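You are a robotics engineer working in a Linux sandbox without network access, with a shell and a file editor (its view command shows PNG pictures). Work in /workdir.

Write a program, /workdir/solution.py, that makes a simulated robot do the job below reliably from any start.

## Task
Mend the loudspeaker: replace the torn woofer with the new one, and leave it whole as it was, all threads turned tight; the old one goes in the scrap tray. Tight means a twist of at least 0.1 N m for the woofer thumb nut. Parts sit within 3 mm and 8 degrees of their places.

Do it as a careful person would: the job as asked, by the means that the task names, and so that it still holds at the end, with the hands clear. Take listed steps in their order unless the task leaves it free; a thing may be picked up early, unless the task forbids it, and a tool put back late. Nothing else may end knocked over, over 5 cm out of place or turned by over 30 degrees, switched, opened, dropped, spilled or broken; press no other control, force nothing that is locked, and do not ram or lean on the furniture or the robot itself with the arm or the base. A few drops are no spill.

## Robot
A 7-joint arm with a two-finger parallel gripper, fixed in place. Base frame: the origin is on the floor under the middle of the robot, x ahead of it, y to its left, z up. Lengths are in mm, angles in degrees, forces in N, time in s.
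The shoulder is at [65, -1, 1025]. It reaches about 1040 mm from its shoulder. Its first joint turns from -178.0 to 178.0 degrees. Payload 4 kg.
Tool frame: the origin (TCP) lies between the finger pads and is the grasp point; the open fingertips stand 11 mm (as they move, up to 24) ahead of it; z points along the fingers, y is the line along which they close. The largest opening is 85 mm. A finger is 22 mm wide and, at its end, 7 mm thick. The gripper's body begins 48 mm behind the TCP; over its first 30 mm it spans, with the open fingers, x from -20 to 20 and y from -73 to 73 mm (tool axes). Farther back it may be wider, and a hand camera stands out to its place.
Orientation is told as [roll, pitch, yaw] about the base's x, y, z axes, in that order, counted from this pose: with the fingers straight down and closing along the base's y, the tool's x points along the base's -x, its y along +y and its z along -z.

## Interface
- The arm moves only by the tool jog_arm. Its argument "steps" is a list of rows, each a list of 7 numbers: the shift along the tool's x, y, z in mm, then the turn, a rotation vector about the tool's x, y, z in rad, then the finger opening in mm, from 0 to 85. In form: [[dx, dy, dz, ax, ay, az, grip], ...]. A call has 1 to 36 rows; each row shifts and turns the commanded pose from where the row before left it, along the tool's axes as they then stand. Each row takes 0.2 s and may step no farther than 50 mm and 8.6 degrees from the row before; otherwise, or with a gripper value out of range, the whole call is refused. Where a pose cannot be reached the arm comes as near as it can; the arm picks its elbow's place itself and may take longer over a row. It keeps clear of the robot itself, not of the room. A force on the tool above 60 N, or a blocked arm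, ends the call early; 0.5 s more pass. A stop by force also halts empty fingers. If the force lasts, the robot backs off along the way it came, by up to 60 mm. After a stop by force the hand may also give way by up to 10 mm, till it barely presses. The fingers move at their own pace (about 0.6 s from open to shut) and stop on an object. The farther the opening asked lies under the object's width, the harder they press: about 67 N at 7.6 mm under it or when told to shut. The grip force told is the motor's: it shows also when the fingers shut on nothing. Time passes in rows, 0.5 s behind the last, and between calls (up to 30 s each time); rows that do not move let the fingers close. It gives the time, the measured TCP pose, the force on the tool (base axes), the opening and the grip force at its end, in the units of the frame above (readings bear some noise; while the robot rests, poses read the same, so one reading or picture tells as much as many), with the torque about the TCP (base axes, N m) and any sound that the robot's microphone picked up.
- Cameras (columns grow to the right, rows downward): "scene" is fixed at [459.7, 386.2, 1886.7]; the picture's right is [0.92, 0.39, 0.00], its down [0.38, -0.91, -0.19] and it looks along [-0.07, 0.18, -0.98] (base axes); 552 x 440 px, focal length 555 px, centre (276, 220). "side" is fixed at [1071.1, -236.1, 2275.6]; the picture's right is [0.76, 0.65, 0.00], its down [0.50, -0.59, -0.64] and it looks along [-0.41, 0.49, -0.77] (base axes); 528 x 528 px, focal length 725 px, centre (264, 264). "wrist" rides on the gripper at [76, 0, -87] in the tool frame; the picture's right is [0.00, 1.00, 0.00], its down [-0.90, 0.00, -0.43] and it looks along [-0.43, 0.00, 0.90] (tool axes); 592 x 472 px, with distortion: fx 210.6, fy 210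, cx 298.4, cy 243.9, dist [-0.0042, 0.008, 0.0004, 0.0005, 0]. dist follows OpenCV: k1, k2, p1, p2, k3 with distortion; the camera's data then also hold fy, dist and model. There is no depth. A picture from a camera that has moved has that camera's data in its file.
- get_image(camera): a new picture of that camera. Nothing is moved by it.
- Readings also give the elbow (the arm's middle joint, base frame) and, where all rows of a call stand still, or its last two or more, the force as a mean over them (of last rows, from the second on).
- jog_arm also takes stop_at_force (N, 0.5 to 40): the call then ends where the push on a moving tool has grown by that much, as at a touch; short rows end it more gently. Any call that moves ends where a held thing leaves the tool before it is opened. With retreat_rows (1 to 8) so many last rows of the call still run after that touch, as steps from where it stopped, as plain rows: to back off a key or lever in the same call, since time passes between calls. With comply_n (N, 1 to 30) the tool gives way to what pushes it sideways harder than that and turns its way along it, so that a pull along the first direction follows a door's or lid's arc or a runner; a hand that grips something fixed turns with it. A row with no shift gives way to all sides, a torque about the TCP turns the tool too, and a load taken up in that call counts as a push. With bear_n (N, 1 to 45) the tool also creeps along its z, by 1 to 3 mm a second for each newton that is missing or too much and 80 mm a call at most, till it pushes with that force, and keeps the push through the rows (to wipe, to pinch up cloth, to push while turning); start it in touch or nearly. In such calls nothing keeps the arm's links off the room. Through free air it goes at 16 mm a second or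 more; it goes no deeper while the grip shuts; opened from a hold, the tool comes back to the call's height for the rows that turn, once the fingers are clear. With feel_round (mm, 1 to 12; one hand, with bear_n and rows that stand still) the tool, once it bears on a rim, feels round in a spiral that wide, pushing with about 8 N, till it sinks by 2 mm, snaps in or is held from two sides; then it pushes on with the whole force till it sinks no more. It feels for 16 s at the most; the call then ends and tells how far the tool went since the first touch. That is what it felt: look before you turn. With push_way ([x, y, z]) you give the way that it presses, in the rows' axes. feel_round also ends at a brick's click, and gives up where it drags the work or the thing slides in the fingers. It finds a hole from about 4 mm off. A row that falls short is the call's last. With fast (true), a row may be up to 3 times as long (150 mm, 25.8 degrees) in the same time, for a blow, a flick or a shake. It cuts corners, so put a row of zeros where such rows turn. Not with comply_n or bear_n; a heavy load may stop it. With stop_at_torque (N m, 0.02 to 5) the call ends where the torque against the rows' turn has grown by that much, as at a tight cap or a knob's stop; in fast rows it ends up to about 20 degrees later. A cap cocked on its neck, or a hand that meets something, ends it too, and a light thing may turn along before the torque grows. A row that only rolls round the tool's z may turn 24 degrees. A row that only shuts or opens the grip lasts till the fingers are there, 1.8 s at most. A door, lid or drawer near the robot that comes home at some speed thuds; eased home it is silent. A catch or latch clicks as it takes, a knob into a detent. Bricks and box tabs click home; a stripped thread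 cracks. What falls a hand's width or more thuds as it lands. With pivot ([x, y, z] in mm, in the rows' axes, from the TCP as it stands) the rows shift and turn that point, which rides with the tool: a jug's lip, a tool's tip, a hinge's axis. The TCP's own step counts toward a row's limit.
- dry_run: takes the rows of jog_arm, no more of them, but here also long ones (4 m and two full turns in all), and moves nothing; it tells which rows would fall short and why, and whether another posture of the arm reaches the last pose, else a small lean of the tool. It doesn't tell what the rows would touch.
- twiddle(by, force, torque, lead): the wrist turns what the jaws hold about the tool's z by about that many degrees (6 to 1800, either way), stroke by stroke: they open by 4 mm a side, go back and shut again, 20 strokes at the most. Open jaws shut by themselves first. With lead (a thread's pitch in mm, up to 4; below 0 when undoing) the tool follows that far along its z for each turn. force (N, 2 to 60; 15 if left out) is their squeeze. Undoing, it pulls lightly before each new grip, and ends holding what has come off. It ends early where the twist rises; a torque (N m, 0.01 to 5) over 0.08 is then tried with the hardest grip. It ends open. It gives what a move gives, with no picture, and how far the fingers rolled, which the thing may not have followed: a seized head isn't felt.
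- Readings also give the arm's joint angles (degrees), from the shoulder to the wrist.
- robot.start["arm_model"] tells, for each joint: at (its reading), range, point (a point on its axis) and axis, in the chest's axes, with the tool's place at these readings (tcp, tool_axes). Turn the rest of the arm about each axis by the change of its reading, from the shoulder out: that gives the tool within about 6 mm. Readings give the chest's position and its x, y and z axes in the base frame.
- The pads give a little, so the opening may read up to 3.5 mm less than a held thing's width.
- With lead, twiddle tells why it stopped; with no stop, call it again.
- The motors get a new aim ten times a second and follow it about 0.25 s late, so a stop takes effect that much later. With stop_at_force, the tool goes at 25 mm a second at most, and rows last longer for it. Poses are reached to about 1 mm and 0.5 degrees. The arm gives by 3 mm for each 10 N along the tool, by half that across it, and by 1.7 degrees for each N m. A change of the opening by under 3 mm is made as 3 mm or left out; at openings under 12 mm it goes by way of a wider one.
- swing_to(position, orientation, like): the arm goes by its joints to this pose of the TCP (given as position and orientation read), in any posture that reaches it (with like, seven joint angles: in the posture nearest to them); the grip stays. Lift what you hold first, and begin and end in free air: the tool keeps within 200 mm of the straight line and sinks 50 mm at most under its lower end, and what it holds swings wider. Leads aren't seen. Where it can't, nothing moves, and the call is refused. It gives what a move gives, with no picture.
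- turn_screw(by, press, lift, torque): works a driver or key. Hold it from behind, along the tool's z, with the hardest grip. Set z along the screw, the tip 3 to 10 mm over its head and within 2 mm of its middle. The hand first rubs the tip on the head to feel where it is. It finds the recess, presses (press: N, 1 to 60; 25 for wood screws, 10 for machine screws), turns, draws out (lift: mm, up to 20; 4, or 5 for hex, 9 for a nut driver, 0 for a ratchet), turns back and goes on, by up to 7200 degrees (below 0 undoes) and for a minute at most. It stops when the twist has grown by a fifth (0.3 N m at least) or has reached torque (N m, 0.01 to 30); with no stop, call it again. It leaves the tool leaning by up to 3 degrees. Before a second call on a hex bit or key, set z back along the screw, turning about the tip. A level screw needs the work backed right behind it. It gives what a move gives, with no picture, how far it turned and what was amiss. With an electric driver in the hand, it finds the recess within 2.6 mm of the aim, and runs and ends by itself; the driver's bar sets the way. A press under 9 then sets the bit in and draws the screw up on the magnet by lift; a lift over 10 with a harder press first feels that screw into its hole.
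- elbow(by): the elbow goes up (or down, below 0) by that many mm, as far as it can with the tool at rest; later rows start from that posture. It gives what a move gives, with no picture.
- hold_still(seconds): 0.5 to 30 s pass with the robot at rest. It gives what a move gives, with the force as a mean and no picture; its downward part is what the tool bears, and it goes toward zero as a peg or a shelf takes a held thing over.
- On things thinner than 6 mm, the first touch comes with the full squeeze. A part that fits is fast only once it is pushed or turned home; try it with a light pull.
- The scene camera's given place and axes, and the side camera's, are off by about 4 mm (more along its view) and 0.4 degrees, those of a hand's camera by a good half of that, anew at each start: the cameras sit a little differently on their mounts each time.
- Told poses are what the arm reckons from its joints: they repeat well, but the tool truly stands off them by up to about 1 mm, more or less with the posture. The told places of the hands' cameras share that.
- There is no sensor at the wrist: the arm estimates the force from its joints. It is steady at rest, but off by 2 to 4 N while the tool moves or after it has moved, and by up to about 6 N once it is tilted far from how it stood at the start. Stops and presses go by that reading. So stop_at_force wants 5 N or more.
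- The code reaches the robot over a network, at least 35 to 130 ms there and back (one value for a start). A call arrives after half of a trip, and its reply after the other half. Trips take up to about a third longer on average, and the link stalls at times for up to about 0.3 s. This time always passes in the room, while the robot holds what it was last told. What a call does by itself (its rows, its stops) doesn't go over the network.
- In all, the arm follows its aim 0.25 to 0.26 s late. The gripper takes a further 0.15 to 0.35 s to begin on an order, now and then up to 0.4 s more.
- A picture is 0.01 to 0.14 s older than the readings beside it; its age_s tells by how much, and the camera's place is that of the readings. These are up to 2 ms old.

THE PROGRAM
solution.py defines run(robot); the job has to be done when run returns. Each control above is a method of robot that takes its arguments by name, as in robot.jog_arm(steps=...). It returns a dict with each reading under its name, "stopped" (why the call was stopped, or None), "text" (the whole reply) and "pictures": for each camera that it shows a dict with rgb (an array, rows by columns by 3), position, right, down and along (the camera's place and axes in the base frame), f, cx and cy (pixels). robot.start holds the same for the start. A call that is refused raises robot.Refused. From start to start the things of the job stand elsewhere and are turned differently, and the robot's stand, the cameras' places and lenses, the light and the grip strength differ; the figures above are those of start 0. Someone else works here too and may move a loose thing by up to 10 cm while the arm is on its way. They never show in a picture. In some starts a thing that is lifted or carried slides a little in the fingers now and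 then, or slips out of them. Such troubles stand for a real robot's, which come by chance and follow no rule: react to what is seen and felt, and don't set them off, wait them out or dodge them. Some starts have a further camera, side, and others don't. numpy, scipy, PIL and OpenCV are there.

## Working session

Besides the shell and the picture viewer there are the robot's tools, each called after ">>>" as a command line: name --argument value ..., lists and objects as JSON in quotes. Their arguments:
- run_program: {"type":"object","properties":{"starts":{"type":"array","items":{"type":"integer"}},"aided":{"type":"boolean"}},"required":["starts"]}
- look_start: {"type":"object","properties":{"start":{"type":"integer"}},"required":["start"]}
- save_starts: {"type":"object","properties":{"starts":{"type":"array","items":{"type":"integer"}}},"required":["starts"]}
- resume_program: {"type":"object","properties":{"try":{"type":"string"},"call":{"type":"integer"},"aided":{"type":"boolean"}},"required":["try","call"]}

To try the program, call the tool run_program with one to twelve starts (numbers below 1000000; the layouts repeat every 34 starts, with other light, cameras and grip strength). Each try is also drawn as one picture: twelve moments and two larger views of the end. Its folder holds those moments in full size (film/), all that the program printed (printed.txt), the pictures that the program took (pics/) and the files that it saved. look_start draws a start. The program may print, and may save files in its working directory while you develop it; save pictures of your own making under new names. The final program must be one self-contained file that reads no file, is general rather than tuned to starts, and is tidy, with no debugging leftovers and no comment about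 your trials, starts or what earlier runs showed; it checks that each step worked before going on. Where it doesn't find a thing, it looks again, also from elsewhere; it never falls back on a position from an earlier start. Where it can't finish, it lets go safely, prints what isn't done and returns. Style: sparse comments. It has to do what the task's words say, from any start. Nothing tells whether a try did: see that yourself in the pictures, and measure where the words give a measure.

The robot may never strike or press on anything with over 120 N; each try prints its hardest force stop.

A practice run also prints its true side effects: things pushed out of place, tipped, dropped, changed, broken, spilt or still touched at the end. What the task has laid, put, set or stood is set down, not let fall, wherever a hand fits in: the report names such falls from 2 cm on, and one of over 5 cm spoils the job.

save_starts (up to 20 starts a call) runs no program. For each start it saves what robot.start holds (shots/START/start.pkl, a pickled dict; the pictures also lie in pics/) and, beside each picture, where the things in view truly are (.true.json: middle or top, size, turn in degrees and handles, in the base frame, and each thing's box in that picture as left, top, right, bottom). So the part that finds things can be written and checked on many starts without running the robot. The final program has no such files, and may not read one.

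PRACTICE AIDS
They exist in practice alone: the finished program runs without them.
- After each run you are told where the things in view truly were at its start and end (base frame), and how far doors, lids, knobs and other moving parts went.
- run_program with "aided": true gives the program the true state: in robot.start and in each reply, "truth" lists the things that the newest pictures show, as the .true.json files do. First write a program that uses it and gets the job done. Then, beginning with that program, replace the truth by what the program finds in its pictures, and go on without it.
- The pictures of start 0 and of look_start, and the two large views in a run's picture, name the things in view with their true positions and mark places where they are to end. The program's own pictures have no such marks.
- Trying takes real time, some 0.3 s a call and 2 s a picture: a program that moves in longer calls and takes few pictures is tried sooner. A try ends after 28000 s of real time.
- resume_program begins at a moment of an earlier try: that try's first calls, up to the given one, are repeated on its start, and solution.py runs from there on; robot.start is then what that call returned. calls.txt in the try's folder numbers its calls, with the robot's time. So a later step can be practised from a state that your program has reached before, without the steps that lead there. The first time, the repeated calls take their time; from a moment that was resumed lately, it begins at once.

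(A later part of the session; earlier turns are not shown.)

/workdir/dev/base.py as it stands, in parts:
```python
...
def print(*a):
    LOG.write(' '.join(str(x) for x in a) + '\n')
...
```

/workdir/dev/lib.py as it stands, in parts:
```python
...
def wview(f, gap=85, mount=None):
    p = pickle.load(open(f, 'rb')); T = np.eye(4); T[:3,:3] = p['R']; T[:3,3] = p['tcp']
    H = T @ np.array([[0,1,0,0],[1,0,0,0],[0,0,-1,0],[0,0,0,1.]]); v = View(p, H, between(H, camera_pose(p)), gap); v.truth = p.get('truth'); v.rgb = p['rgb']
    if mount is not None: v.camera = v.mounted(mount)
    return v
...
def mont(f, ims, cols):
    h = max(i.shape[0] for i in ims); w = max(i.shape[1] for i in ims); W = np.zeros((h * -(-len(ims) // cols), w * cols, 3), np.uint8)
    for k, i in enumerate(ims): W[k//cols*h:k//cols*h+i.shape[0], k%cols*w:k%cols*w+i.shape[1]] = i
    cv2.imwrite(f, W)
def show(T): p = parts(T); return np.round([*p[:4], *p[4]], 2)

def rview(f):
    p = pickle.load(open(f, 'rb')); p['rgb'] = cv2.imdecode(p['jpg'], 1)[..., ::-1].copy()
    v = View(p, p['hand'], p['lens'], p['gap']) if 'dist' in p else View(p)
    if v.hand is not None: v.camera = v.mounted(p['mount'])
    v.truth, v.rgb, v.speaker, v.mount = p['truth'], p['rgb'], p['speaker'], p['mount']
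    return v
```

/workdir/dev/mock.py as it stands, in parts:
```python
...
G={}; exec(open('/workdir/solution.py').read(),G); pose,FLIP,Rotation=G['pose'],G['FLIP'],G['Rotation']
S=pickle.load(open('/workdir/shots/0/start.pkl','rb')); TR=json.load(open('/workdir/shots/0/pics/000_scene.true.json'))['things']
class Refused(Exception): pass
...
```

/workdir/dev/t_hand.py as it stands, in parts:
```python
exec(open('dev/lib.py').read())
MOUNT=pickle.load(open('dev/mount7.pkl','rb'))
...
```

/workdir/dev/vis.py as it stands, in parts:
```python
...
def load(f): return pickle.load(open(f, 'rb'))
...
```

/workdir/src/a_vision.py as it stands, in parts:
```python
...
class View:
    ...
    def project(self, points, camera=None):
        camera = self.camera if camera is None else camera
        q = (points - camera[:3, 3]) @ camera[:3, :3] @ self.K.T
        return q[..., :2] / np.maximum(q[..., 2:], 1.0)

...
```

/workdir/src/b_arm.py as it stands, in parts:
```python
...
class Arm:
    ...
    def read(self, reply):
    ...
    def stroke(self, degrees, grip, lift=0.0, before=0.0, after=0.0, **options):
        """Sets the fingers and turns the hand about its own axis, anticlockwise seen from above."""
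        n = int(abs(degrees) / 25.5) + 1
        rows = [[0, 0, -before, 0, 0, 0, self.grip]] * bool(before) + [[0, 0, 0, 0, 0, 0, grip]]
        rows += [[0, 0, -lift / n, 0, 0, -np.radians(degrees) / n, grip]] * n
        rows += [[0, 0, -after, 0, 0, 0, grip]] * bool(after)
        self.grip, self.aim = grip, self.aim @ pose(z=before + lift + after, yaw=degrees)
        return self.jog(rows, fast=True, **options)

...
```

View /workdir/runs/014_start22/film.png

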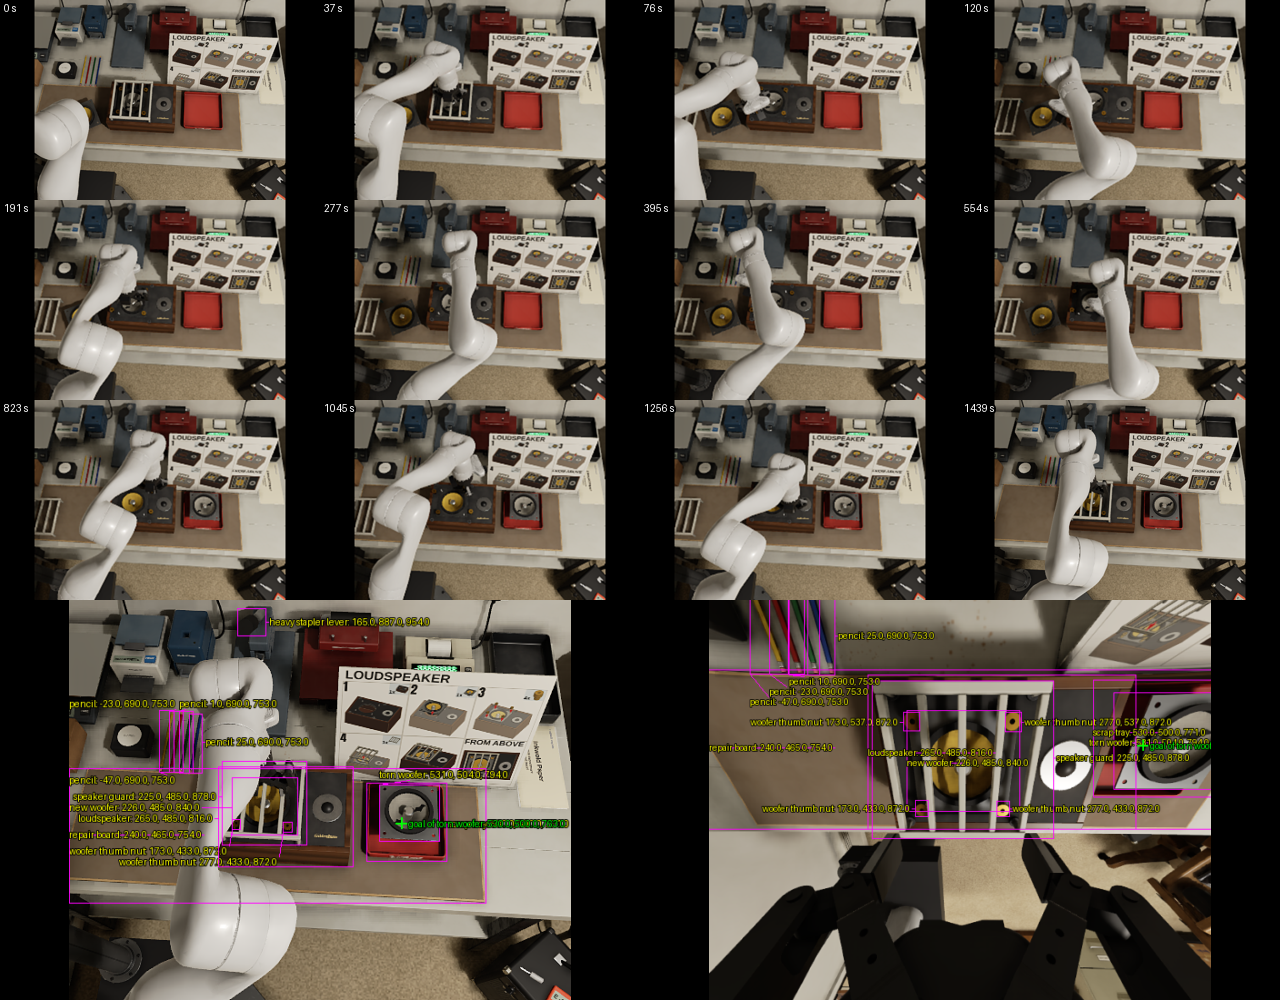

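```bash
cd /workdir && python3 - <<'E'
import json
for t in json.load(open('shots/0/pics/000_scene.true.json'))['things']:
    if 'woofer' in t['name'] and 'nut' not in t['name'] or 'guard' in t['name']: print(t)
exec(open('dev/lib.py').read())
import re
L=open('runs/014_start22/log.txt').read(); i=L.index('> scrap_woofer'); n=re.findall(r'#(\d+) PIC',L[i:])[0]; print(n)
v=rview(f'runs/014_start22/v{n}.pkl'); a=cv2.resize(v.rgb[:200,130:500,::-1],None,fx=2.6,fy=2.6,interpolation=cv2.INTER_CUBIC)
b=cv2.imread('start0/pics/000_scene.png'); print(b.shape)
cv2.imwrite('/tmp/a.png',a)
E
sed -n '/> scrap_woofer/,/> fit_nut/p' runs/014_start22/log.txt | grep -v truth | cut -c1-210 | sed 's/Tz [^ ]* //; s/j7 [^ ]* //'
```

```text
{'name': 'new woofer', 'centre': [-6.0, 606.0, 790.0], 'size': [126.0, 126.0, 62.0], 'yaw': 73.0, 'tilt': 0, 'foot_top_z': [759.0, 821.0], 'box': [65, 95, 152, 178]}
{'name': 'speaker guard', 'centre': [225.0, 585.0, 878.0], 'size': [162.0, 170.0, 38.0], 'yaw': 0.0, 'tilt': 0, 'foot_top_z': [859.0, 897.0], 'box': [144, 120, 260, 236]}
{'name': 'torn woofer', 'centre': [225.0, 585.0, 840.0], 'size': [126.0, 126.0, 62.0], 'yaw': 0.0, 'tilt': 0, 'foot_top_z': [809.0, 871.0], 'box': [161, 144, 248, 223]}
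175
(440, 552, 3)
> scrap_woofer  #170
  #171 jog 1  t557 (78.2 -42.2 95.4 y145.3 t0.1,-0.1) F [-2.5, -0.9, -0.5] gap 26.0 0.1 
  #172 jog 18  t562 (289.4 -24.7 94.9 y0.2 t-0.3,0.1) F [-2.6, -1.9, 1.2] gap 85.2 0.0 
  #173 jog 2  t563 (289.3 -25.0 44.3 y0.2 t-0.3,-0.0) F [-2.5, -1.1, 0.6] gap 85.2 0.1 
  #174 hol 0 seconds=0.50 t564 (289.2 -25.0 44.8 y0.3 t-0.3,-0.0) F [-2.2, -1.0, 0.7] gap 85.2 0.1 
  #175 PIC wrist
     fit 1 views 64 (305.4 17.4 -96.0 y-0.0 t-0.0,0.0) q0.57 
     fit 1 views 64 (305.4 17.3 -96.0 y89.9 t-0.0,0.0) q0.60 
     fit 1 views 64 (306.1 33.5 -96.0 y89.1 t-0.0,0.0) q0.41 
     fit 1 views 64 (301.4 17.5 -96.0 y-0.1 t-0.0,0.0) q0.44 
     fit 1 views 64 (301.4 25.2 -96.0 y-0.3 t-0.0,0.0) q0.34 
   = spot tray [v] (290.0 0.0 -96.0 y0.0 t0.0,-0.0) 130 -> (305.4 17.3 -96.0 y89.9 t-0.0,0.0)  
   = find tray (290.0 0.0 -96.0 y0.0 t0.0,-0.0) -> (305.4 17.3 -96.0 y89.9 t-0.0,0.0)  
  #176 jog 2  t565 (289.6 -24.7 94.8 y0.3 t-0.3,-0.0) F [-1.2, -2.3, -0.5] gap 85.2 0.1 
  #177 jog 7  t567 (0.5 1.0 94.9 y-43.8 t2.9,-3.2) F [-1.6, -1.0, 1.2] gap 37.6 0.0 
  #178 jog 1  t568 (0.2 1.6 52.8 y-43.8 t3.0,-2.8) F [-2.9, -0.6, 0.1] gap 37.6 0.1 
  #179 hol 0 seconds=0.50 t569 (0.5 1.3 53.0 y-43.8 t3.0,-2.8) F [-2.6, 0.0, -0.2] gap 37.6 0.0 
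  #180 PIC wrist
     fit 1 views 168 (0.5 -0.0 0.4 y-0.1 t-0.1,0.0) q0.79 
  #181 jog 1  t570 (0.5 -0.2 39.0 y-43.3 t2.9,-2.6) F [-2.7, -2.0, 0.8] gap 37.6 0.0 
  #182 jog 2  t571 (0.7 -0.2 40.2 y-43.3 t2.9,-2.6) F [-2.9, -1.3, 0.9] gap 37.6 0.0 
  #183 jog 5 stop_at_force=12 t573 (0.8 0.6 19.5 y-43.3 t2.8,-2.7) F [-2.6, -3.7, 0.6] gap 37.6 0.1 
  #184 jog 1  t574 (0.9 0.5 19.5 y-43.3 t2.8,-2.7) F [-2.8, -3.6, 0.5] gap 22.0 49.1 
   = take old woofer (-0.0 0.0 0.0 y0.0 t0.0,-0.0) (-227.1 -483.1 -859.0 y-43.6 t2.9,-2.8) -> (0.5 -0.0 0.4 y-0.1 t-0.1,0.0)  held (0.0 -1.9 -19.0 y43.2 t-4.0,-0.1)
  #185 jog 4  t575 (0.9 0.9 39.2 y-43.3 t2.9,-2.6) F [-2.6, -2.6, -2.9] gap 22.0 49.1 
  #186 jog 2  t576 (0.1 0.2 93.7 y-43.3 t2.8,-2.5) F [-2.0, -1.6, -4.8] gap 22.0 49.1 
  #187 jog 11  t579 (305.9 18.4 93.1 y-43.3 t2.8,-2.7) F [-1.2, -1.3, -3.6] gap 22.0 48.8 
  #188 jog 4  t581 (306.6 18.9 -19.2 y-43.3 t2.9,-2.7) F [-0.6, -2.3, -3.0] gap 22.0 48.8 
  #189 jog 14 stop_at_force=7.00 t583 (306.5 18.4 -26.6 y-43.3 t3.0,-2.7) F [-0.5, -1.3, -0.4] gap 22.0 48.4 ["stopped in row 9: the force on the tool changed by as much as was asked; the comma
  #190 jog 1  t584 (306.6 18.5 -26.3 y-43.3 t2.9,-2.7) F [-0.8, -1.1, 1.3] gap 38.0 0.1 
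  #191 jog 1  t585 (303.5 16.4 7.3 y-43.3 t2.9,-2.6) F [-1.5, -1.6, 0.2] gap 38.0 0.0 
   = set_down old woofer (305.4 17.3 -46.0 y0.0 t0.0,-0.0) -> (306.1 18.0 -45.7 y-0.1 t0.0,0.0)  
> fit_woofer  #191
  #192 jog 2  t586 (304.6 17.2 75.1 y-43.3 t3.0,-2.7) F [-1.3, -0.7, -0.5] gap 38.0 0.1 
  #193 jog 7  t589 (-0.0 -26.2 75.3 y0.1 t0.2,0.0) F [-2.1, -1.5, 1.2] gap 84.8 0.1 
  #194 hol 0 seconds=0.50 t590 (-0.0 -26.2 75.2 y0.1 t0.2,0.0) F [-2.1, -1.5, 1.1] gap 84.8 0.2 
  #195 PIC wrist
     fit 1 views 260 (0.7 -0.3 0.0 y0.0 t0.0,-0.0) q0.77 
   = track_speaker v -> True  
  #196 jog 1  t592 (-0.9 -25.0 94.5 y0.1 t0.2,0.0) F [-3.9, -2.4, 0.1] gap 84.8 0.0 
  #197 jog 5  t594 (-216.2 -80.2 95.1 y0.0 t-0.3,-0.2) F [-2.0, -0.1, 0.3] gap 84.8 0.1 
  #198 jog 2  t595 (-215.3 -81.0 44.6 y0.0 t-0.4,-0.2) F [-3.9, -1.1, 0.7] gap 84.8 0.1 
  #199 hol 0 seconds=0.50 t596 (-215.3 -80.7 44.9 y0.0 t-0.3,-0.2) F [-3.6, -1.2, 1.6] gap 84.8 0.0 
  #200 PIC wrist
     fit 1 views 208 (-215.7 -56.4 -50.0 y27.3 t-0.0,0.0) q0.63 
     fit 1 views 208 (-216.0 -56.4 -50.0 y91.3 t-0.0,0.0) q0.38 
     fit 1 views 208 (-216.0 -56.3 -50.0 y8.0 t-0.0,0.0) q0.43 
     fit 1 views 208 (-216.0 -56.3 -50.0 y61.6 t-0.0,0.0) q0.38 
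     fit 1 views 208 (-224.1 -53.3 -50.0 y19.9 t-0.0,0.0) q0.20 
   = spot new woofer [v] (-215.9 -56.0 -50.0 y27.3 t-0.0,0.0) 130 -> (-215.7 -56.4 -50.0 y27.3 t-0.0,0.0)  
   = find new woofer (-215.9 -56.0 -50.0 y27.3 t-0.0,0.0) -> (-215.7 -56.4 -50.0 y27.3 t-0.0,0.0)  
  #201 jog 2  t598 (-215.0 -80.2 94.9 y0.0 t-0.2,-0.2) F [-2.2, -1.2, 0.0] gap 84.8 0.0 
  #202 jog 4  t600 (-215.4 -56.9 95.6 y27.2 t0.0,0.1) F [-2.6, -1.0, 0.1] gap 38.4 0.0 
  #203 jog 3  t601 (-216.4 -56.6 2.4 y27.2 t-0.1,0.2) F [-2.2, -1.2, 0.7] gap 38.4 0.0 
  #204 hol 0 seconds=0.50 t602 (-216.0 -56.5 3.1 y27.2 t0.0,0.1) F [-2.4, -0.6, 0.7] gap 38.4 0.1 
  #205 PIC wrist
     fit 1 views 208 (-215.7 -56.4 -49.6 y27.4 t0.0,-0.3) q0.73 
  #206 jog 1  t603 (-215.7 -56.2 -10.9 y27.7 t0.1,-0.3) F [-2.8, -1.2, -0.7] gap 38.4 0.1 
  #207 jog 2  t604 (-215.5 -56.2 -10.7 y27.7 t0.1,-0.3) F [-2.7, -1.0, -0.6] gap 38.4 0.1 
  #208 jog 4 stop_at_force=12 t606 (-215.9 -55.7 -30.9 y27.7 t0.1,-0.4) F [-1.8, 0.1, 0.1] gap 38.4 0.1 
  #209 jog 1  t608 (-215.9 -55.8 -31.0 y27.7 t0.2,-0.4) F [-0.8, 1.8, 1.0] gap 22.0 49.0 
   = take new woofer (-215.7 -56.4 -50.0 y27.3 t-0.0,0.0) -> (-215.7 -56.4 -49.6 y27.4 t0.0,-0.3)  held (0.0 -0.6 -18.6 y-0.3 t-0.1,0.2)
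  #210 jog 5  t609 (-216.6 -57.0 93.8 y27.6 t0.1,-0.3) F [-4.3, -1.6, -5.5] gap 22.0 48.2 
  #211 jog 4  t611 (-130.4 0.9 93.3 y0.5 t0.2,-0.2) F [-3.6, -1.2, -5.7] gap 22.0 49.3 
  #212 jog 5  t612 (-0.3 0.4 93.0 y0.6 t0.1,-0.2) F [-2.1, -1.5, -3.6] gap 22.0 48.3 
  #213 hol 0 seconds=0.50 t614 (-0.5 0.4 93.4 y0.5 t0.1,-0.2) F [-1.6, -1.7, -3.6] gap 22.0 48.8 
  #214 PIC wrist
     fit 1 views 208 (-0.5 -0.1 74.9 y0.1 t-0.0,0.0) q0.64 
   = check_grip new woofer v -> 0.16  held (-0.1 -0.5 -18.5 y-0.4 t-0.1,0.2)
  #215 jog 2  t615 (-0.3 0.8 43.7 y0.6 t0.1,-0.2) F [-2.8, -1.9, -5.0] gap 22.0 49.1 
  #216 hol 0 seconds=0.50 t616 (-0.4 0.7 44.2 y0.5 t0.1,-0.2) F [-2.9, -1.7, -6.3] gap 22.0 48.6 
  #217 PIC wrist
     fit 1 views 208 (-0.5 0.5 25.8 y0.1 t0.3,0.1) q0.73 
   = check_grip new woofer v -> 0.31  held (-0.2 -0.2 -18.4 y-0.4 t0.2,0.3)
  #218 jog 1  t617 (-0.2 0.4 36.5 y0.5 t0.2,-0.3) F [-2.2, -2.5, -3.5] gap 22.0 48.2 
  #219 jog 2  t618 (-0.1 0.4 36.2 y0.5 t0.1,-0.2) F [-2.1, -2.4, -3.7] gap 22.0 48.7 
  #220 jog 23 stop_at_force=7.00 t623 (0.4 0.8 18.7 y0.5 t0.1,-0.2) F [-1.8, -1.7, -1.5] gap 22.0 49.0 ["stopped in row 22: the force on the tool changed by as much as was asked; the commanded p
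   = seat (0.0 0.0 0.0 y-0.0 t-0.0,0.0) 16.00 0 -> True  
  #221 jog 1  t624 (0.5 0.9 18.9 y0.5 t0.1,-0.3) F [-1.7, -2.2, 1.8] gap 38.4 0.1 
> fit_nut [-1 -1] #221
```

View /tmp/a.png

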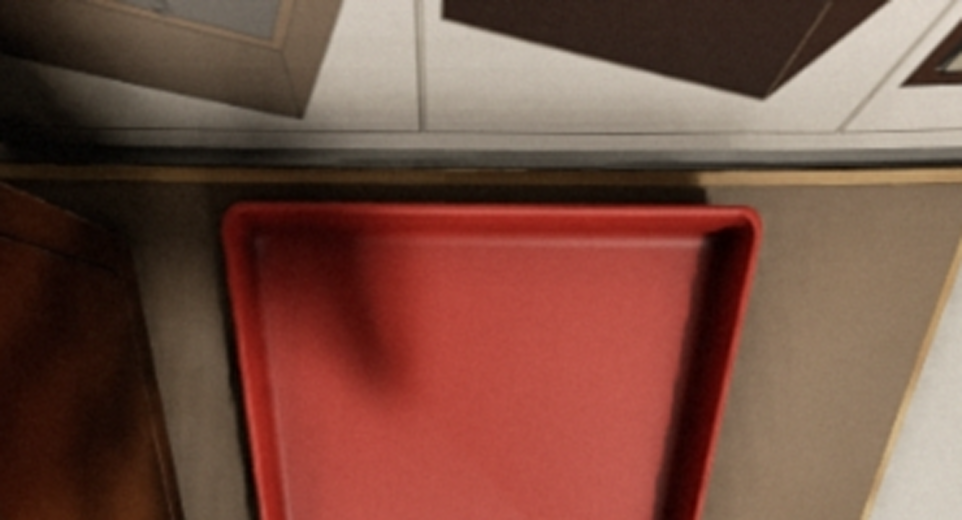

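```bash
cd /workdir && python3 - <<'E'
import json,cv2,glob
best=[]
for f in glob.glob('shots/*/pics/000_*.true.json'):
    for t in json.load(open(f))['things']:
        if 'leaflet' in t['name']:
            b=t['box']; best.append(((b[2]-b[0])*(b[3]-b[1]),f,b))
best.sort(reverse=True); print(best[:3])
import pickle
for a,f,b in best:
    if 'wrist' not in f: break
S=pickle.load(open(f.split('/pics')[0]+'/start.pkl','rb')); im=S['pictures'][f.split('000_')[1].split('.')[0]]['rgb'][b[1]:b[3],b[0]:b[2],::-1]
cv2.imwrite('/tmp/a.png',cv2.resize(im,None,fx=3.2,fy=3.2,interpolation=cv2.INTER_LANCZOS4))
E
sed -n '/> fit_nut \[-1 -1/,/> fit_nut \[1 1/p' runs/014_start22/log.txt | grep -v truth | cut -c1-200 | sed 's/stopped in row/S/; s/fast=True stop_at_torque=0.20//; s/fast=True//' | sed -n '8,75p'
```

```text
[]
  #226 jog 1  t628 (0.3 -25.4 95.8 y-0.2 t0.0,0.1) F [-3.2, -0.8, 1.2] Tz 0.02 gap 85.2 0.2 j7 -2.1 
  #227 jog 2  t630 (-78.4 -40.6 95.1 y0.1 t-0.1,-0.1) F [-1.7, -0.8, -0.2] Tz 0.04 gap 26.0 0.0 j7 -11.4 
  #228 jog 1  t631 (-78.3 -40.8 65.7 y0.2 t-0.1,-0.0) F [-1.4, 1.8, 0.8] Tz 0.23 gap 26.0 0.0 j7 -12.8 
  #229 hol 0 seconds=0.50 t632 (-78.2 -40.9 66.1 y0.2 t-0.1,-0.1) F [-0.9, 1.9, 0.7] Tz 0.19 gap 26.0 0.0 j7 -12.9 
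  #230 PIC wrist
     fit 1 views 36 (-78.8 -41.7 0.3 y-5.5 t0.1,0.3) q0.94 
  #231 jog 1  t633 (-78.6 -41.4 52.5 y-0.3 t-0.1,0.4) F [-1.2, -1.0, 0.9] Tz -0.05 gap 26.0 0.1 j7 -13.6 
  #232 jog 2  t634 (-78.6 -41.7 52.4 y-0.3 t-0.1,0.4) F [-1.1, -0.2, 0.6] Tz -0.01 gap 26.0 0.0 j7 -13.7 
  #233 jog 5 stop_at_force=12 t636 (-78.6 -41.7 32.0 y-0.3 t-0.1,0.5) F [-1.2, -2.6, 2.0] Tz 0.12 gap 26.0 0.1 j7 -14.8 
  #234 jog 1  t637 (-78.4 -41.9 32.0 y-0.3 t0.4,0.5) F [-1.5, -2.4, 1.1] Tz 0.05 gap 17.6 34.6 j7 -14.8 
   = take nut (-78.6 -41.1 0.3 y-0.3 t0.1,0.3) -> (-78.8 -41.7 0.3 y0.0 t0.1,0.3)  held (0.0 -0.1 -31.7 y0.3 t-0.3,-0.2)
  #235 jog 2  t638 (-78.4 -42.1 52.2 y-0.4 t0.4,0.5) F [-2.9, -2.2, 0.1] Tz 0.0 gap 17.6 34.5 j7 -13.5 
  #236 jog 3  t639 (-52.2 -52.2 51.6 y-0.3 t0.4,0.5) F [-2.3, -2.5, 0.3] Tz 0.01 gap 17.6 34.6 j7 -9.9 
  #237 hol 0 seconds=0.50 t640 (-52.1 -52.2 51.6 y-0.3 t0.4,0.5) F [-2.2, -2.4, 0.3] Tz 0.01 gap 17.6 34.5 j7 -10.0 
  #238 PIC wrist
     fit 1 views 36 (-52.4 -52.3 19.9 y0.0 t0.1,0.3) q0.76 
   = check_grip nut v -> 0.22  held (-0.0 -0.3 -31.7 y0.3 t-0.3,-0.2)
  #239 jog 1  t641 (-51.2 -51.8 50.2 y-0.3 t0.4,-0.0) F [-1.6, -1.7, -0.6] Tz 0.07 gap 17.6 34.5 j7 -10.4 
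  #240 jog 2  t642 (-51.3 -51.9 50.1 y-0.3 t0.4,-0.0) F [-1.6, -1.6, -0.7] Tz 0.07 gap 17.6 34.9 j7 -10.4 
  #241 jog 6  t644 (-52.5 -51.8 49.7 y-0.3 t0.4,-0.0) F [-2.0, -1.6, 0.4] Tz 0.12 gap 17.6 34.7 j7 -10.5 
  #242 jog 6  t646 (-51.5 -51.6 49.6 y-0.3 t0.4,0.5) F [-3.1, -1.3, -0.4] Tz 0.04 gap 17.6 35.5 j7 -9.9 
  #243 jog 6  t648 (-51.7 -52.6 49.3 y-0.3 t0.4,-0.0) F [-2.9, -0.7, 0.5] Tz 0.12 gap 17.6 35.1 j7 -10.4 
  #244 jog 6  t649 (-52.4 -51.8 49.7 y-0.3 t0.4,-0.0) F [-0.4, 0.0, -0.1] Tz 0.06 gap 17.6 34.9 j7 -10.5 
  #245 jog 6  t651 (-52.1 -51.8 49.3 y-0.3 t0.3,0.5) F [-1.3, 0.1, 1.2] Tz 0.12 gap 17.6 34.3 j7 -9.9 
  #246 jog 14 stop_at_force=7.00 t654 (-51.6 -51.9 40.1 y-0.3 t0.3,0.5) F [-1.8, -1.2, 1.6] Tz 0.11 gap 17.6 28.9 j7 -10.4 ["S 12: the force on the tool changed by as much as was asked; t
   = seat (-52.0 -52.0 0.0 y-0.0 t-0.0,0.0) 16.00 9.00 -> True  
  #247 jog 7  t657 (-51.6 -51.9 39.4 y-140.1 t0.4,-0.0) F [-2.5, -0.7, 3.9] Tz 0.17 gap 17.6 19.6 j7 -105.2 
  #248 jog 12  t662 (-52.0 -51.5 39.8 y115.3 t0.5,0.5) F [-1.6, -1.4, -0.7] Tz 0.06 gap 24.8 0.1 j7 79.2 
  #249 jog 10  t667 (-51.2 -52.2 38.3 y-114.5 t0.3,0.1) F [0.0, -2.3, 1.5] Tz 0.17 gap 17.2 17.5 j7 -78.5 
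  #250 jog 10  t671 (-51.8 -51.6 39.4 y114.4 t0.3,0.5) F [-2.4, -0.4, 0.2] Tz 0.07 gap 25.2 0.0 j7 80.7 
  #251 jog 11  t676 (-51.4 -52.2 37.4 y-116.5 t0.4,0.0) F [1.6, -2.4, 3.1] Tz 0.07 gap 17.2 18.4 j7 -80.2 
  #252 jog 11  t681 (-51.3 -51.4 38.3 y114.3 t0.4,0.2) F [-1.5, -1.4, -0.1] Tz 0.14 gap 25.2 0.1 j7 77.0 
  #253 jog 10  t685 (-50.9 -52.3 36.0 y-113.3 t0.3,0.3) F [0.7, -2.8, 0.6] Tz 0.03 gap 17.2 18.6 j7 -76.6 
  #254 jog 10  t690 (-51.7 -52.1 36.3 y113.7 t0.4,0.2) F [-2.1, -0.7, 0.7] Tz 0.02 gap 25.2 0.0 j7 77.5 
  #255 jog 10  t696 (-51.1 -52.4 35.3 y-114.3 t0.4,0.4) F [0.0, -3.5, -0.4] Tz 0.06 gap 17.2 18.5 j7 -77.4 
  #256 jog 10  t700 (-51.7 -51.6 36.3 y113.5 t0.4,0.4) F [-3.1, -1.8, 0.9] Tz 0.04 gap 25.2 0.2 j7 79.8 
  #257 jog 11  t705 (-51.5 -52.1 34.7 y-116.5 t0.4,0.4) F [-1.0, -1.0, 2.1] Tz 0.01 gap 17.2 18.3 j7 -77.7 
  #258 jog 10  t709 (-52.0 -52.1 35.6 y111.8 t0.5,0.4) F [-2.0, -1.2, -0.2] Tz 0.06 gap 25.2 0.0 j7 79.5 
  #259 jog 11  t714 (-51.2 -51.8 33.6 y-88.9 t0.2,0.3) F [-1.2, -0.5, 0.4] Tz 0.1 gap 17.2 18.6 j7 -55.9 ['S 10: the torque grew by the amount asked; the comm
  #260 jog 1  t715 (-51.2 -51.8 33.6 y-88.9 t0.2,0.3) F [-2.5, -0.1, 0.9] Tz 0.13 gap 25.2 0.1 j7 -55.9 
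  #261 jog 7  t717 (-51.6 -52.4 35.1 y-32.7 t-0.0,0.1) F [-1.9, -1.2, 1.1] Tz 0.05 gap 25.2 0.0 j7 -8.3 
  #262 jog 2  t718 (-51.8 -52.3 35.2 y-32.9 t-0.0,0.1) F [-1.7, -1.3, 1.0] Tz 0.05 gap 25.2 0.1 j7 -8.4 
  #263 twi 0 by=1080 lead=0.80 torque=0.25 t782 (-51.9 -51.9 33.3 y-93.1 t0.2,-0.2) F [-2.1, -1.3, -0.2] Tz 0.07 gap 26.4 0.0 j7 -80.5 ['fingers rolled: 780.0', 'strokes: 5']
  #264 twi 0 by=1080 lead=0.80 torque=0.25 t808 (-51.8 -51.6 32.7 y-42.9 t0.2,-0.2) F [-1.3, -2.1, -0.8] Tz 0.0 gap 26.8 0.2 j7 -37.6 ['fingers rolled: 180.0', 'strokes: 4', 'stopped: the twist at the
> fit_nut [1 1] #264Traceback (most recent call last):
  File "<stdin>", line 11, in <module>
NameError: name 'b' is not defined
```

View /tmp/a.png

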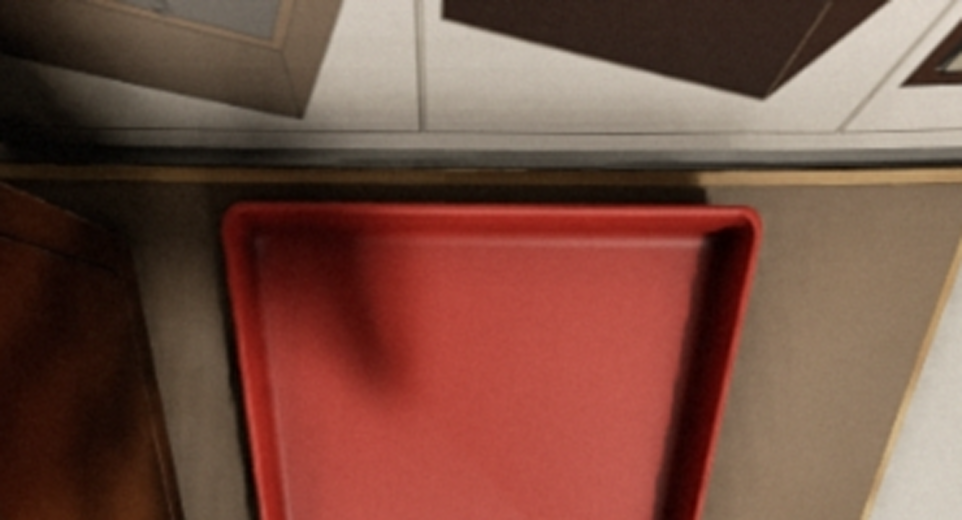

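```bash
cd /workdir && ls runs/014_start22/film | tr '\n' ' '; python3 - <<'E'
import cv2,glob
f=sorted(glob.glob('runs/014_start22/film/*'))[0]; im=cv2.imread(f); print(f,im.shape)
h,w=im.shape[:2]
cv2.imwrite('/tmp/a.png',cv2.resize(im[int(.15*h):int(.5*h),int(.5*w):int(.97*w)],None,fx=3.4*552/w,fy=3.4*552/w,interpolation=cv2.INTER_LANCZOS4))
E
for s in 22 23 24 25; do echo == $s; grep -E "check_grip|feel_round|twi |torque grew|! " runs/014_start$s/log.txt | sed -E 's/.*check_grip ([a-z ]*) v -> ([0-9.inf]*).*/cg \2/; s/.*twi.*rolled: ([0-9]*).*strokes: ([0-9]*).(.*)/tw \1\3/; s/, .stopped: the twist.*/T/; s/.*torque grew.*/TQ/' | tr '\n' ';' | cut -c1-900; echo; sed -n '/> fit_guard/,$p' runs/014_start$s/log.txt | grep -A9 "check_grip" | grep -v truth| tail -0;  grep -E "bear_n" runs/014_start$s/log.txt | cut -c1-250; done
```

```text
00_0s.png 01_37s.png 02_76s.png 03_120s.png 04_191s.png 05_277s.png 06_395s.png 07_554s.png 08_823s.png 09_1045s.png 10_1256s.png 11_1439s.png runs/014_start22/film/00_0s.png (400, 640, 3)
== 22
cg 0.16;cg 0.31;cg 0.22;TQ;tw 780];tw 180T;cg 0.08;TQ;tw 920];tw 900];tw 630T;cg 0.04;TQ;tw 940];tw 414T;cg 0.23;tw 11T;cg 0.62;

  #413 jog 8 bear_n=15 t1429 (-0.1 0.5 46.0 y0.0 t-0.4,-0.0) F [-2.1, -2.6, 14.1] Tz -0.02 gap 8.0 48.5 j7 -12.3 
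  #414 jog 8 bear_n=30 t1431 (-0.3 0.7 45.8 y-0.1 t-0.4,-0.2) F [-2.3, -6.8, 30.1] Tz -0.03 gap 8.0 48.8 j7 -12.3 
  #415 jog 8 bear_n=45 t1433 (-0.2 0.6 45.0 y-0.1 t-0.3,-0.4) F [-2.0, -10.8, 44.7] Tz -0.11 gap 8.0 48.7 j7 -12.6 ['heard: snap']
  #416 jog 3 bear_n=2 t1434 (-0.2 0.6 45.1 y-0.1 t-0.3,-0.2) F [-1.4, -1.6, 3.2] Tz -0.16 gap 8.0 48.7 j7 -12.2 
== 23
cg 0.18;cg 0.46;cg 0.12;TQ;tw 322T;cg 0.41;TQ;tw 2T;cg 0.06;TQ;tw 880];tw 890];tw 759T;cg 0.59;TQ;tw 744T;cg 3.57;

  #424 jog 8 bear_n=15 t1392 (-0.0 0.7 48.7 y-0.4 t-3.2,0.0) F [-0.4, -3.2, 13.5] Tz -0.05 gap 7.9 46.8 j7 16.7 
  #425 jog 8 bear_n=30 t1394 (0.2 0.8 48.6 y-0.4 t-3.1,-0.1) F [-2.8, -6.5, 29.1] Tz -0.04 gap 7.9 46.9 j7 16.7 
  #426 jog 8 bear_n=45 t1396 (-0.1 0.3 47.4 y-0.4 t-2.9,-0.4) F [-5.1, -11.6, 44.1] Tz -0.02 gap 7.9 47.2 j7 16.5 ['heard: snap']
  #427 jog 3 bear_n=2 t1397 (-0.0 0.3 47.5 y-0.4 t-2.9,-0.2) F [-1.5, -3.9, 6.5] Tz -0.04 gap 7.9 46.4 j7 16.6 
== 24
cg 0.24;cg 0.13;cg 0.29;TQ;tw 900];tw 733T;cg 0.28;TQ;tw 2T;cg 0.34;TQ;tw 920];tw 900];tw 682T;cg 0.38;TQ;tw 940];tw 821T;cg 3.83;

  #406 jog 8 bear_n=15 t1467 (0.3 1.2 49.2 y0.0 t-3.5,-0.1) F [-1.9, -1.1, 14.7] Tz 0.07 gap 8.1 54.6 j7 7.3 
  #407 jog 8 bear_n=30 t1470 (0.3 1.2 49.1 y0.0 t-3.4,-0.2) F [-3.9, -2.3, 29.1] Tz 0.07 gap 8.1 54.2 j7 7.2 
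  #408 jog 8 bear_n=45 t1472 (0.0 0.6 47.9 y0.0 t-3.0,-0.3) F [-9.2, -6.2, 45.7] Tz 0.05 gap 8.1 55.1 j7 7.1 ['heard: snap']
  #409 jog 3 bear_n=2 t1473 (0.0 0.8 48.0 y0.0 t-3.1,-0.2) F [-2.7, -2.0, 6.4] Tz 0.09 gap 8.1 55.2 j7 7.2 
== 25
cg 0.38;cg 0.33;cg 0.99;  #247 jog 3 bear_n=8 feel_round=4 t634 (-51.6 -52.5 38.9 y-0.1 t-0.2,0.0) F [-1.6, -0.4, 0.3] Tz 0.1 gap 17.7 49.3 j7 -20.6 ['the tool went since the first touch: [-0.3, -0.5, -6.0]', 'stopped in row 3: it sank and bears again, or is held from two sides; the commanded pose is now the measured one'];TQ;tw 950];tw 900];tw 119T;cg 0.45;  #281 jog 3 bear_n=8 feel_round=4 t844 (52.3 52.1 39.3 y-0.3 t-0.1,-0.1) F [-1.6, 0.3, 0.7] Tz 0.21 gap 17.2 46.8 j7 22.7 ['the tool went since the first touch: [-0.8, -0.4, -5.8]', 'stopped in row 3: it sank and bears again, or is held from two sides; the commanded pose is now the measured one'];TQ;tw 930];tw 611T;cg 0.17;TQ;tw 900];tw 890];tw 785T;cg 0.16;TQ;tw 930];tw 553T;cg 4.19;

  #247 jog 3 bear_n=8 feel_round=4 t634 (-51.6 -52.5 38.9 y-0.1 t-0.2,0.0) F [-1.6, -0.4, 0.3] Tz 0.1 gap 17.7 49.3 j7 -20.6 ['the tool went since the first touch: [-0.3, -0.5, -6.0]', 'stopped in row 3: it sank and bears again, or is held from two s
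  #281 jog 3 bear_n=8 feel_round=4 t844 (52.3 52.1 39.3 y-0.3 t-0.1,-0.1) F [-1.6, 0.3, 0.7] Tz 0.21 gap 17.2 46.8 j7 22.7 ['the tool went since the first touch: [-0.8, -0.4, -5.8]', 'stopped in row 3: it sank and bears again, or is held from two sid
  #394 jog 8 bear_n=15 t1493 (-0.0 1.6 49.6 y0.3 t-3.4,-0.0) F [-2.1, -0.4, 13.8] Tz 0.19 gap 8.1 49.5 j7 7.6 
  #395 jog 8 bear_n=30 t1495 (0.1 1.2 48.4 y0.3 t-3.2,-0.1) F [-5.1, -2.4, 28.3] Tz 0.26 gap 8.1 49.6 j7 7.5 ['heard: snap']
  #396 jog 3 bear_n=2 t1496 (0.2 1.2 48.4 y0.3 t-3.2,-0.0) F [-0.2, 1.1, 3.2] Tz 0.26 gap 8.1 49.5 j7 7.6 
```

View /tmp/a.png

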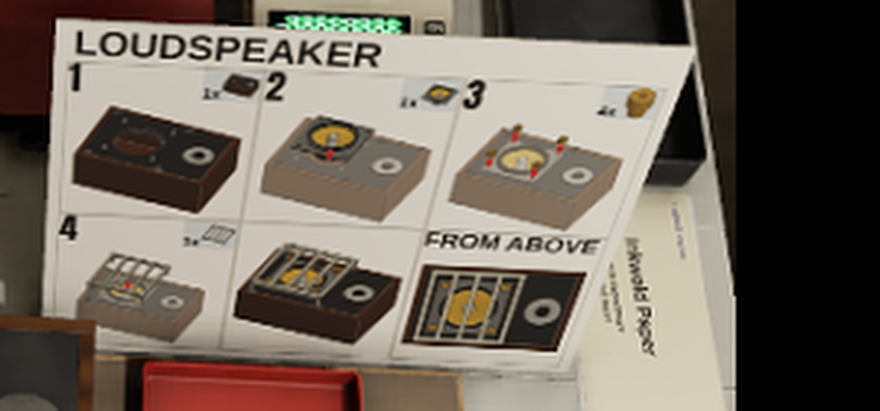

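```bash
cd /workdir && sed -n '/> fit_guard/,$p' runs/014_start23/log.txt | sed -n '6,42p' | cut -c1-170 | sed 's/Tz [^ ]* //; s/j7 [^ ]* //' | sed -E 's/truth.*(spe\([^ ]*).*/truth \1/'; sed -n '/> remove_guard/,/> remove_nut/p' runs/014_start23/log.txt | grep -B8 -A1 set_down | cut -c1-150| sed 's/Tz [^ ]* //; s/j7 [^ ]* //'
```

```text
     truth spe(-436,-53,-85)/3
     fit 1 views 260 (0.4 0.6 0.0 y0.1 t0.0,-0.0) q0.75 
   = track_speaker v -> True  
  #395 jog 1  t1350 (-0.3 -25.8 95.9 y0.0 t0.1,0.3) F [-1.1, -2.1, 1.8] gap 85.1 0.0 
  #396 jog 10  t1353 (-435.7 -76.0 95.4 y-0.1 t-0.2,-0.2) F [-1.3, -1.4, 2.3] gap 85.1 0.1 
  #397 jog 2  t1355 (-436.4 -77.3 44.7 y-0.1 t-0.2,-0.2) F [-0.9, -0.7, 1.4] gap 85.1 0.1 
  #398 hol 0 seconds=0.50 t1356 (-436.3 -77.3 44.9 y-0.1 t-0.2,-0.2) F [-0.9, -0.6, 1.5] gap 85.1 0.1 
  #399 PIC wrist
     truth spe(-436,-53,-85)/3
     fit 1 views 248 (-434.6 -54.8 -101.8 y-0.2 t-3.0,-3.2) q0.58 
     fit 1 views 248 (-434.6 -54.9 -101.8 y179.8 t-3.1,-3.2) q0.59 
     fit 1 views 248 (-472.8 -54.9 -103.8 y-0.1 t-3.3,-2.7) q0.56 
     fit 1 views 248 (-397.0 -54.9 -100.4 y-0.3 t-3.1,-2.6) q0.52 
     fit 1 views 248 (-434.9 -39.0 -104.8 y-0.5 t0.2,-2.8) q0.53 
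   = spot guard [v] (-435.8 -52.8 -102.5 y-0.4 t0.1,-0.2) 130 -> (-434.6 -54.9 -101.8 y179.8 t-3.1,-3.2)  
   = find guard (-435.8 -52.8 -102.5 y-0.4 t0.1,-0.2) -> (-434.6 -54.9 -101.8 y179.8 t-3.1,-3.2)  
  #400 jog 2  t1358 (-436.7 -77.1 94.4 y-0.1 t-0.2,-0.2) F [0.5, -2.5, 1.6] gap 85.1 0.1 
  #401 jog 1  t1359 (-439.4 -50.9 94.0 y-0.1 t-2.9,-3.5) F [-0.6, -3.4, 3.2] gap 26.4 0.0 
  #402 jog 3  t1360 (-439.0 -50.4 -23.2 y-0.1 t-3.1,-3.1) F [-1.3, -3.2, 0.3] gap 26.4 0.1 
  #403 hol 0 seconds=0.50 t1361 (-438.8 -50.4 -23.1 y-0.1 t-3.0,-3.1) F [-1.4, -3.3, 0.5] gap 26.4 0.1 
  #404 PIC wrist
     truth spe(-436,-53,-85)/3
     fit 1 views 248 (-435.3 -55.1 -101.4 y-0.7 t-3.3,-2.5) q0.59 
  #405 jog 1  t1362 (-439.0 -51.3 -36.8 y-0.6 t-3.4,-2.7) F [-0.5, -1.6, -0.3] gap 26.4 0.1 
  #406 jog 2  t1363 (-439.0 -51.3 -36.5 y-0.6 t-3.4,-2.7) F [-0.5, -1.7, -0.3] gap 26.4 0.1 
  #407 jog 6  t1365 (-437.6 -51.4 -37.4 y-0.9 t-3.2,-2.4) F [-0.7, -1.6, 2.6] gap 26.4 0.1 
  #408 jog 4 stop_at_force=12 t1366 (-437.7 -52.7 -57.3 y-0.9 t-3.2,-2.4) F [-2.3, -1.1, 0.8] gap 26.4 0.1 
  #409 jog 1  t1367 (-437.6 -52.8 -57.0 y-0.9 t-3.2,-2.5) F [-2.5, -1.2, 1.0] gap 7.9 46.9 
   = take guard (-434.6 -54.9 -101.8 y179.8 t-3.1,-3.2) -> (-435.3 -55.1 -101.4 y-0.7 t-3.3,-2.5)  held (0.0 0.2 -44.5 y0.2 t-0.1,0.0)
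  #410 jog 1  t1368 (-436.9 -53.6 -47.4 y-0.9 t-3.3,-2.4) F [-1.0, -1.1, -0.5] gap 7.9 45.9 
  #411 jog 3  t1369 (-434.7 -56.1 18.8 y-0.4 t0.1,0.2) F [0.9, -3.0, -1.5] gap 7.9 46.4 
  #412 jog 9  t1372 (-200.0 -1.2 57.4 y-0.4 t0.1,0.3) F [-0.9, -1.2, 0.1] gap 7.9 46.6 
  #413 jog 7  t1374 (-0.0 -1.5 58.2 y-0.4 t0.2,0.2) F [-2.0, -1.6, -0.7] gap 7.9 47.0 
  #414 hol 0 seconds=0.50 t1375 (-0.0 -1.5 58.0 y-0.4 t0.2,0.2) F [-2.0, -1.6, -0.7] gap 7.9 47.0 
  #415 PIC wrist
     truth spe(0,0,30)/3
     fit 1 views 248 (0.0 1.1 10.7 y-0.2 t3.4,-0.1) q0.71 
   = take guard (0.0 0.0 0.0 y0.0 t-0.0,0.0) -> (0.1 0.3 0.0 y-0.1 t0.1,0.1)  held (0.0 0.3 -44.6 y0.2 t0.2,0.0)
  #27 jog 7  t42 (-0.6 -0.3 58.6 y-0.3 t-0.1,0.1) F [-0.2, 0.0, -0.1] gap 7.7 46.5 ['heard: pop']
  #28 jog 7  t44 (-195.0 -0.2 58.1 y-0.3 t-0.1,-0.1) F [1.2, -1.2, 2.0] gap 7.7 46.7 
  #29 jog 9  t46 (-434.4 -53.9 18.0 y-0.3 t-0.1,0.0) F [0.9, -1.2, -0.3] gap 7.7 46.5 
  #30 jog 3  t48 (-434.8 -53.9 -53.1 y-0.3 t-0.1,0.1) F [-0.5, -2.1, -1.1] gap 7.7 46.6 
  #31 jog 14 stop_at_force=7.00 t50 (-435.1 -53.8 -57.9 y-0.5 t-0.1,-0.2) F [0.3, -0.3, 1.3] gap 7.9 46.9 ["stopped in row 8: the fo
  #32 jog 1  t51 (-435.2 -53.9 -57.9 y-0.5 t-0.0,-0.2) F [-0.1, -0.3, 1.9] gap 25.5 0.1 
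  #33 jog 1  t53 (-435.1 -53.6 -24.4 y-0.5 t-0.0,-0.1) F [0.0, -1.0, 0.2] gap 25.5 0.0 
   = set_down guard (-434.5 -55.0 -104.5 y0.0 t-0.0,0.0) -> (-434.9 -53.6 -102.5 y-0.3 t0.1,-0.2)  
  #34 jog 3  t54 (-434.4 -54.0 74.5 y-0.5 t-0.0,-0.1) F [0.2, -1.4, 0.8] gap 25.5 0.2 
```

```bash
cd /workdir && python3 - <<'E'
exec(open('dev/lib.py').read())
import re
ims=[]
for s in (23,24):
    L=open(f'runs/014_start{s}/log.txt').read(); i=L.index('> fit_guard'); n=re.findall(r'#(\d+) PIC',L[i:])
    for k in n[1:3]:
        v=rview(f'runs/014_start{s}/v{k}.pkl'); ims.append(v.rgb[:400,:,::-1])
mont('/tmp/a.png',ims,2)
E
```

```text
(no output)
```

View /tmp/a.png

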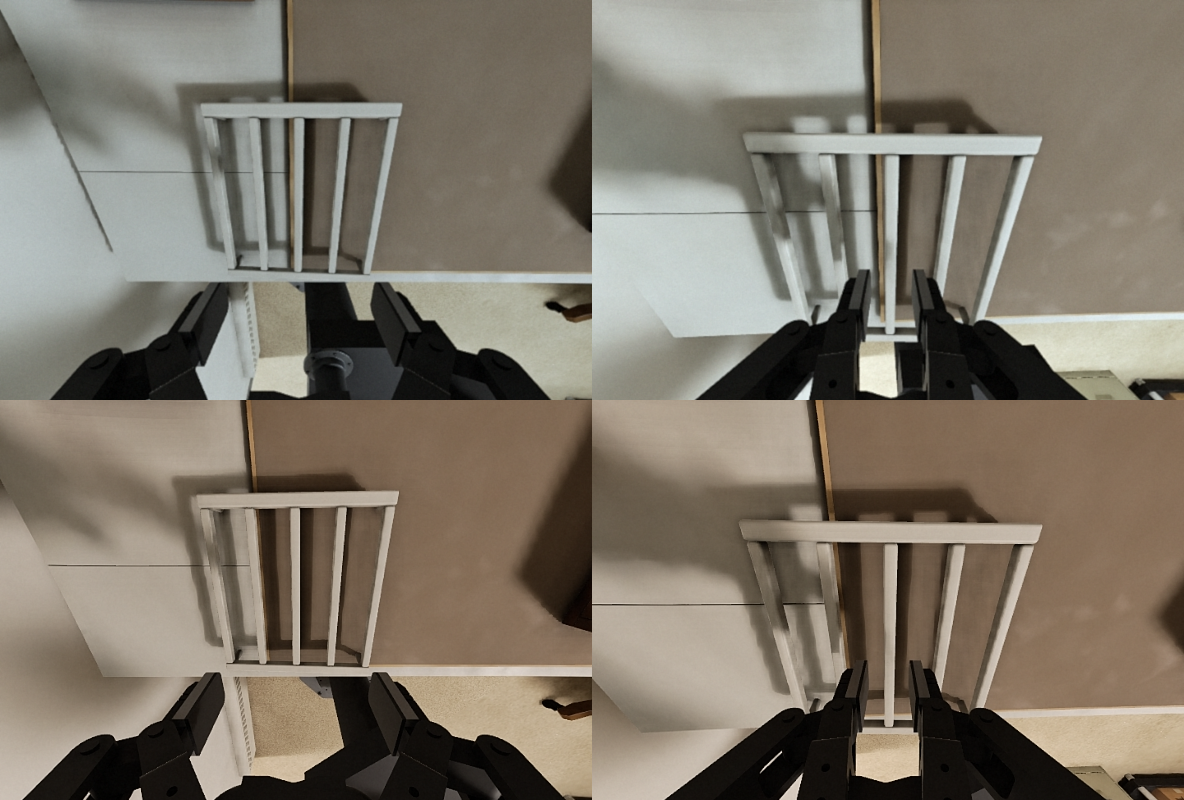

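```bash
cd /workdir && python3 - <<'E'
exec(open('dev/lib.py').read())
import re
ims=[]
for s in (5,8,11):
    v=wview(f'runs/008_start{s}/t0.pkl')
    n=[t for t in v.truth if 'nut' in t['name'] and t['tilt']>20]
    print(s,[(t['centre'],t['tilt'],t['size']) for t in n], show(v.hand))
    c=v.project(np.array(n[0]['centre'])).astype(int); x0,y0=max(c[0]-60,0),max(c[1]-45,0)
    ims.append(cv2.resize(v.rgb[y0:y0+90,x0:x0+120,::-1],None,fx=3.2,fy=3.2,interpolation=cv2.INTER_CUBIC))
for s in (22,24,25):
    L=open(f'runs/014_start{s}/log.txt').read(); i=L.index('> fit_nut [1 1'); n=re.findall(r'#(\d+) PIC',L[i:])
    v=rview(f'runs/014_start{s}/v{n[0]}.pkl'); ims.append(cv2.resize(v.rgb[60:310,130:464,::-1],(384,288),interpolation=cv2.INTER_CUBIC))
mont('/tmp/a.png',ims,3)
E
```

```text
5 [([457.0, 131.0, 868.0], 90, [18.0, 17.0, 20.0])] [468.2  145.8  898.7  139.3   -0.21  -0.09]
8 [([445.0, 216.0, 868.0], 91, [18.0, 17.0, 20.0])] [466.7  217.   899.9  148.5   -0.14  -0.03]
11 [([605.0, 204.0, 867.0], 74, [18.0, 17.0, 20.0])] [573.   251.5  899.3  146.8    0.08  -0.05]
```

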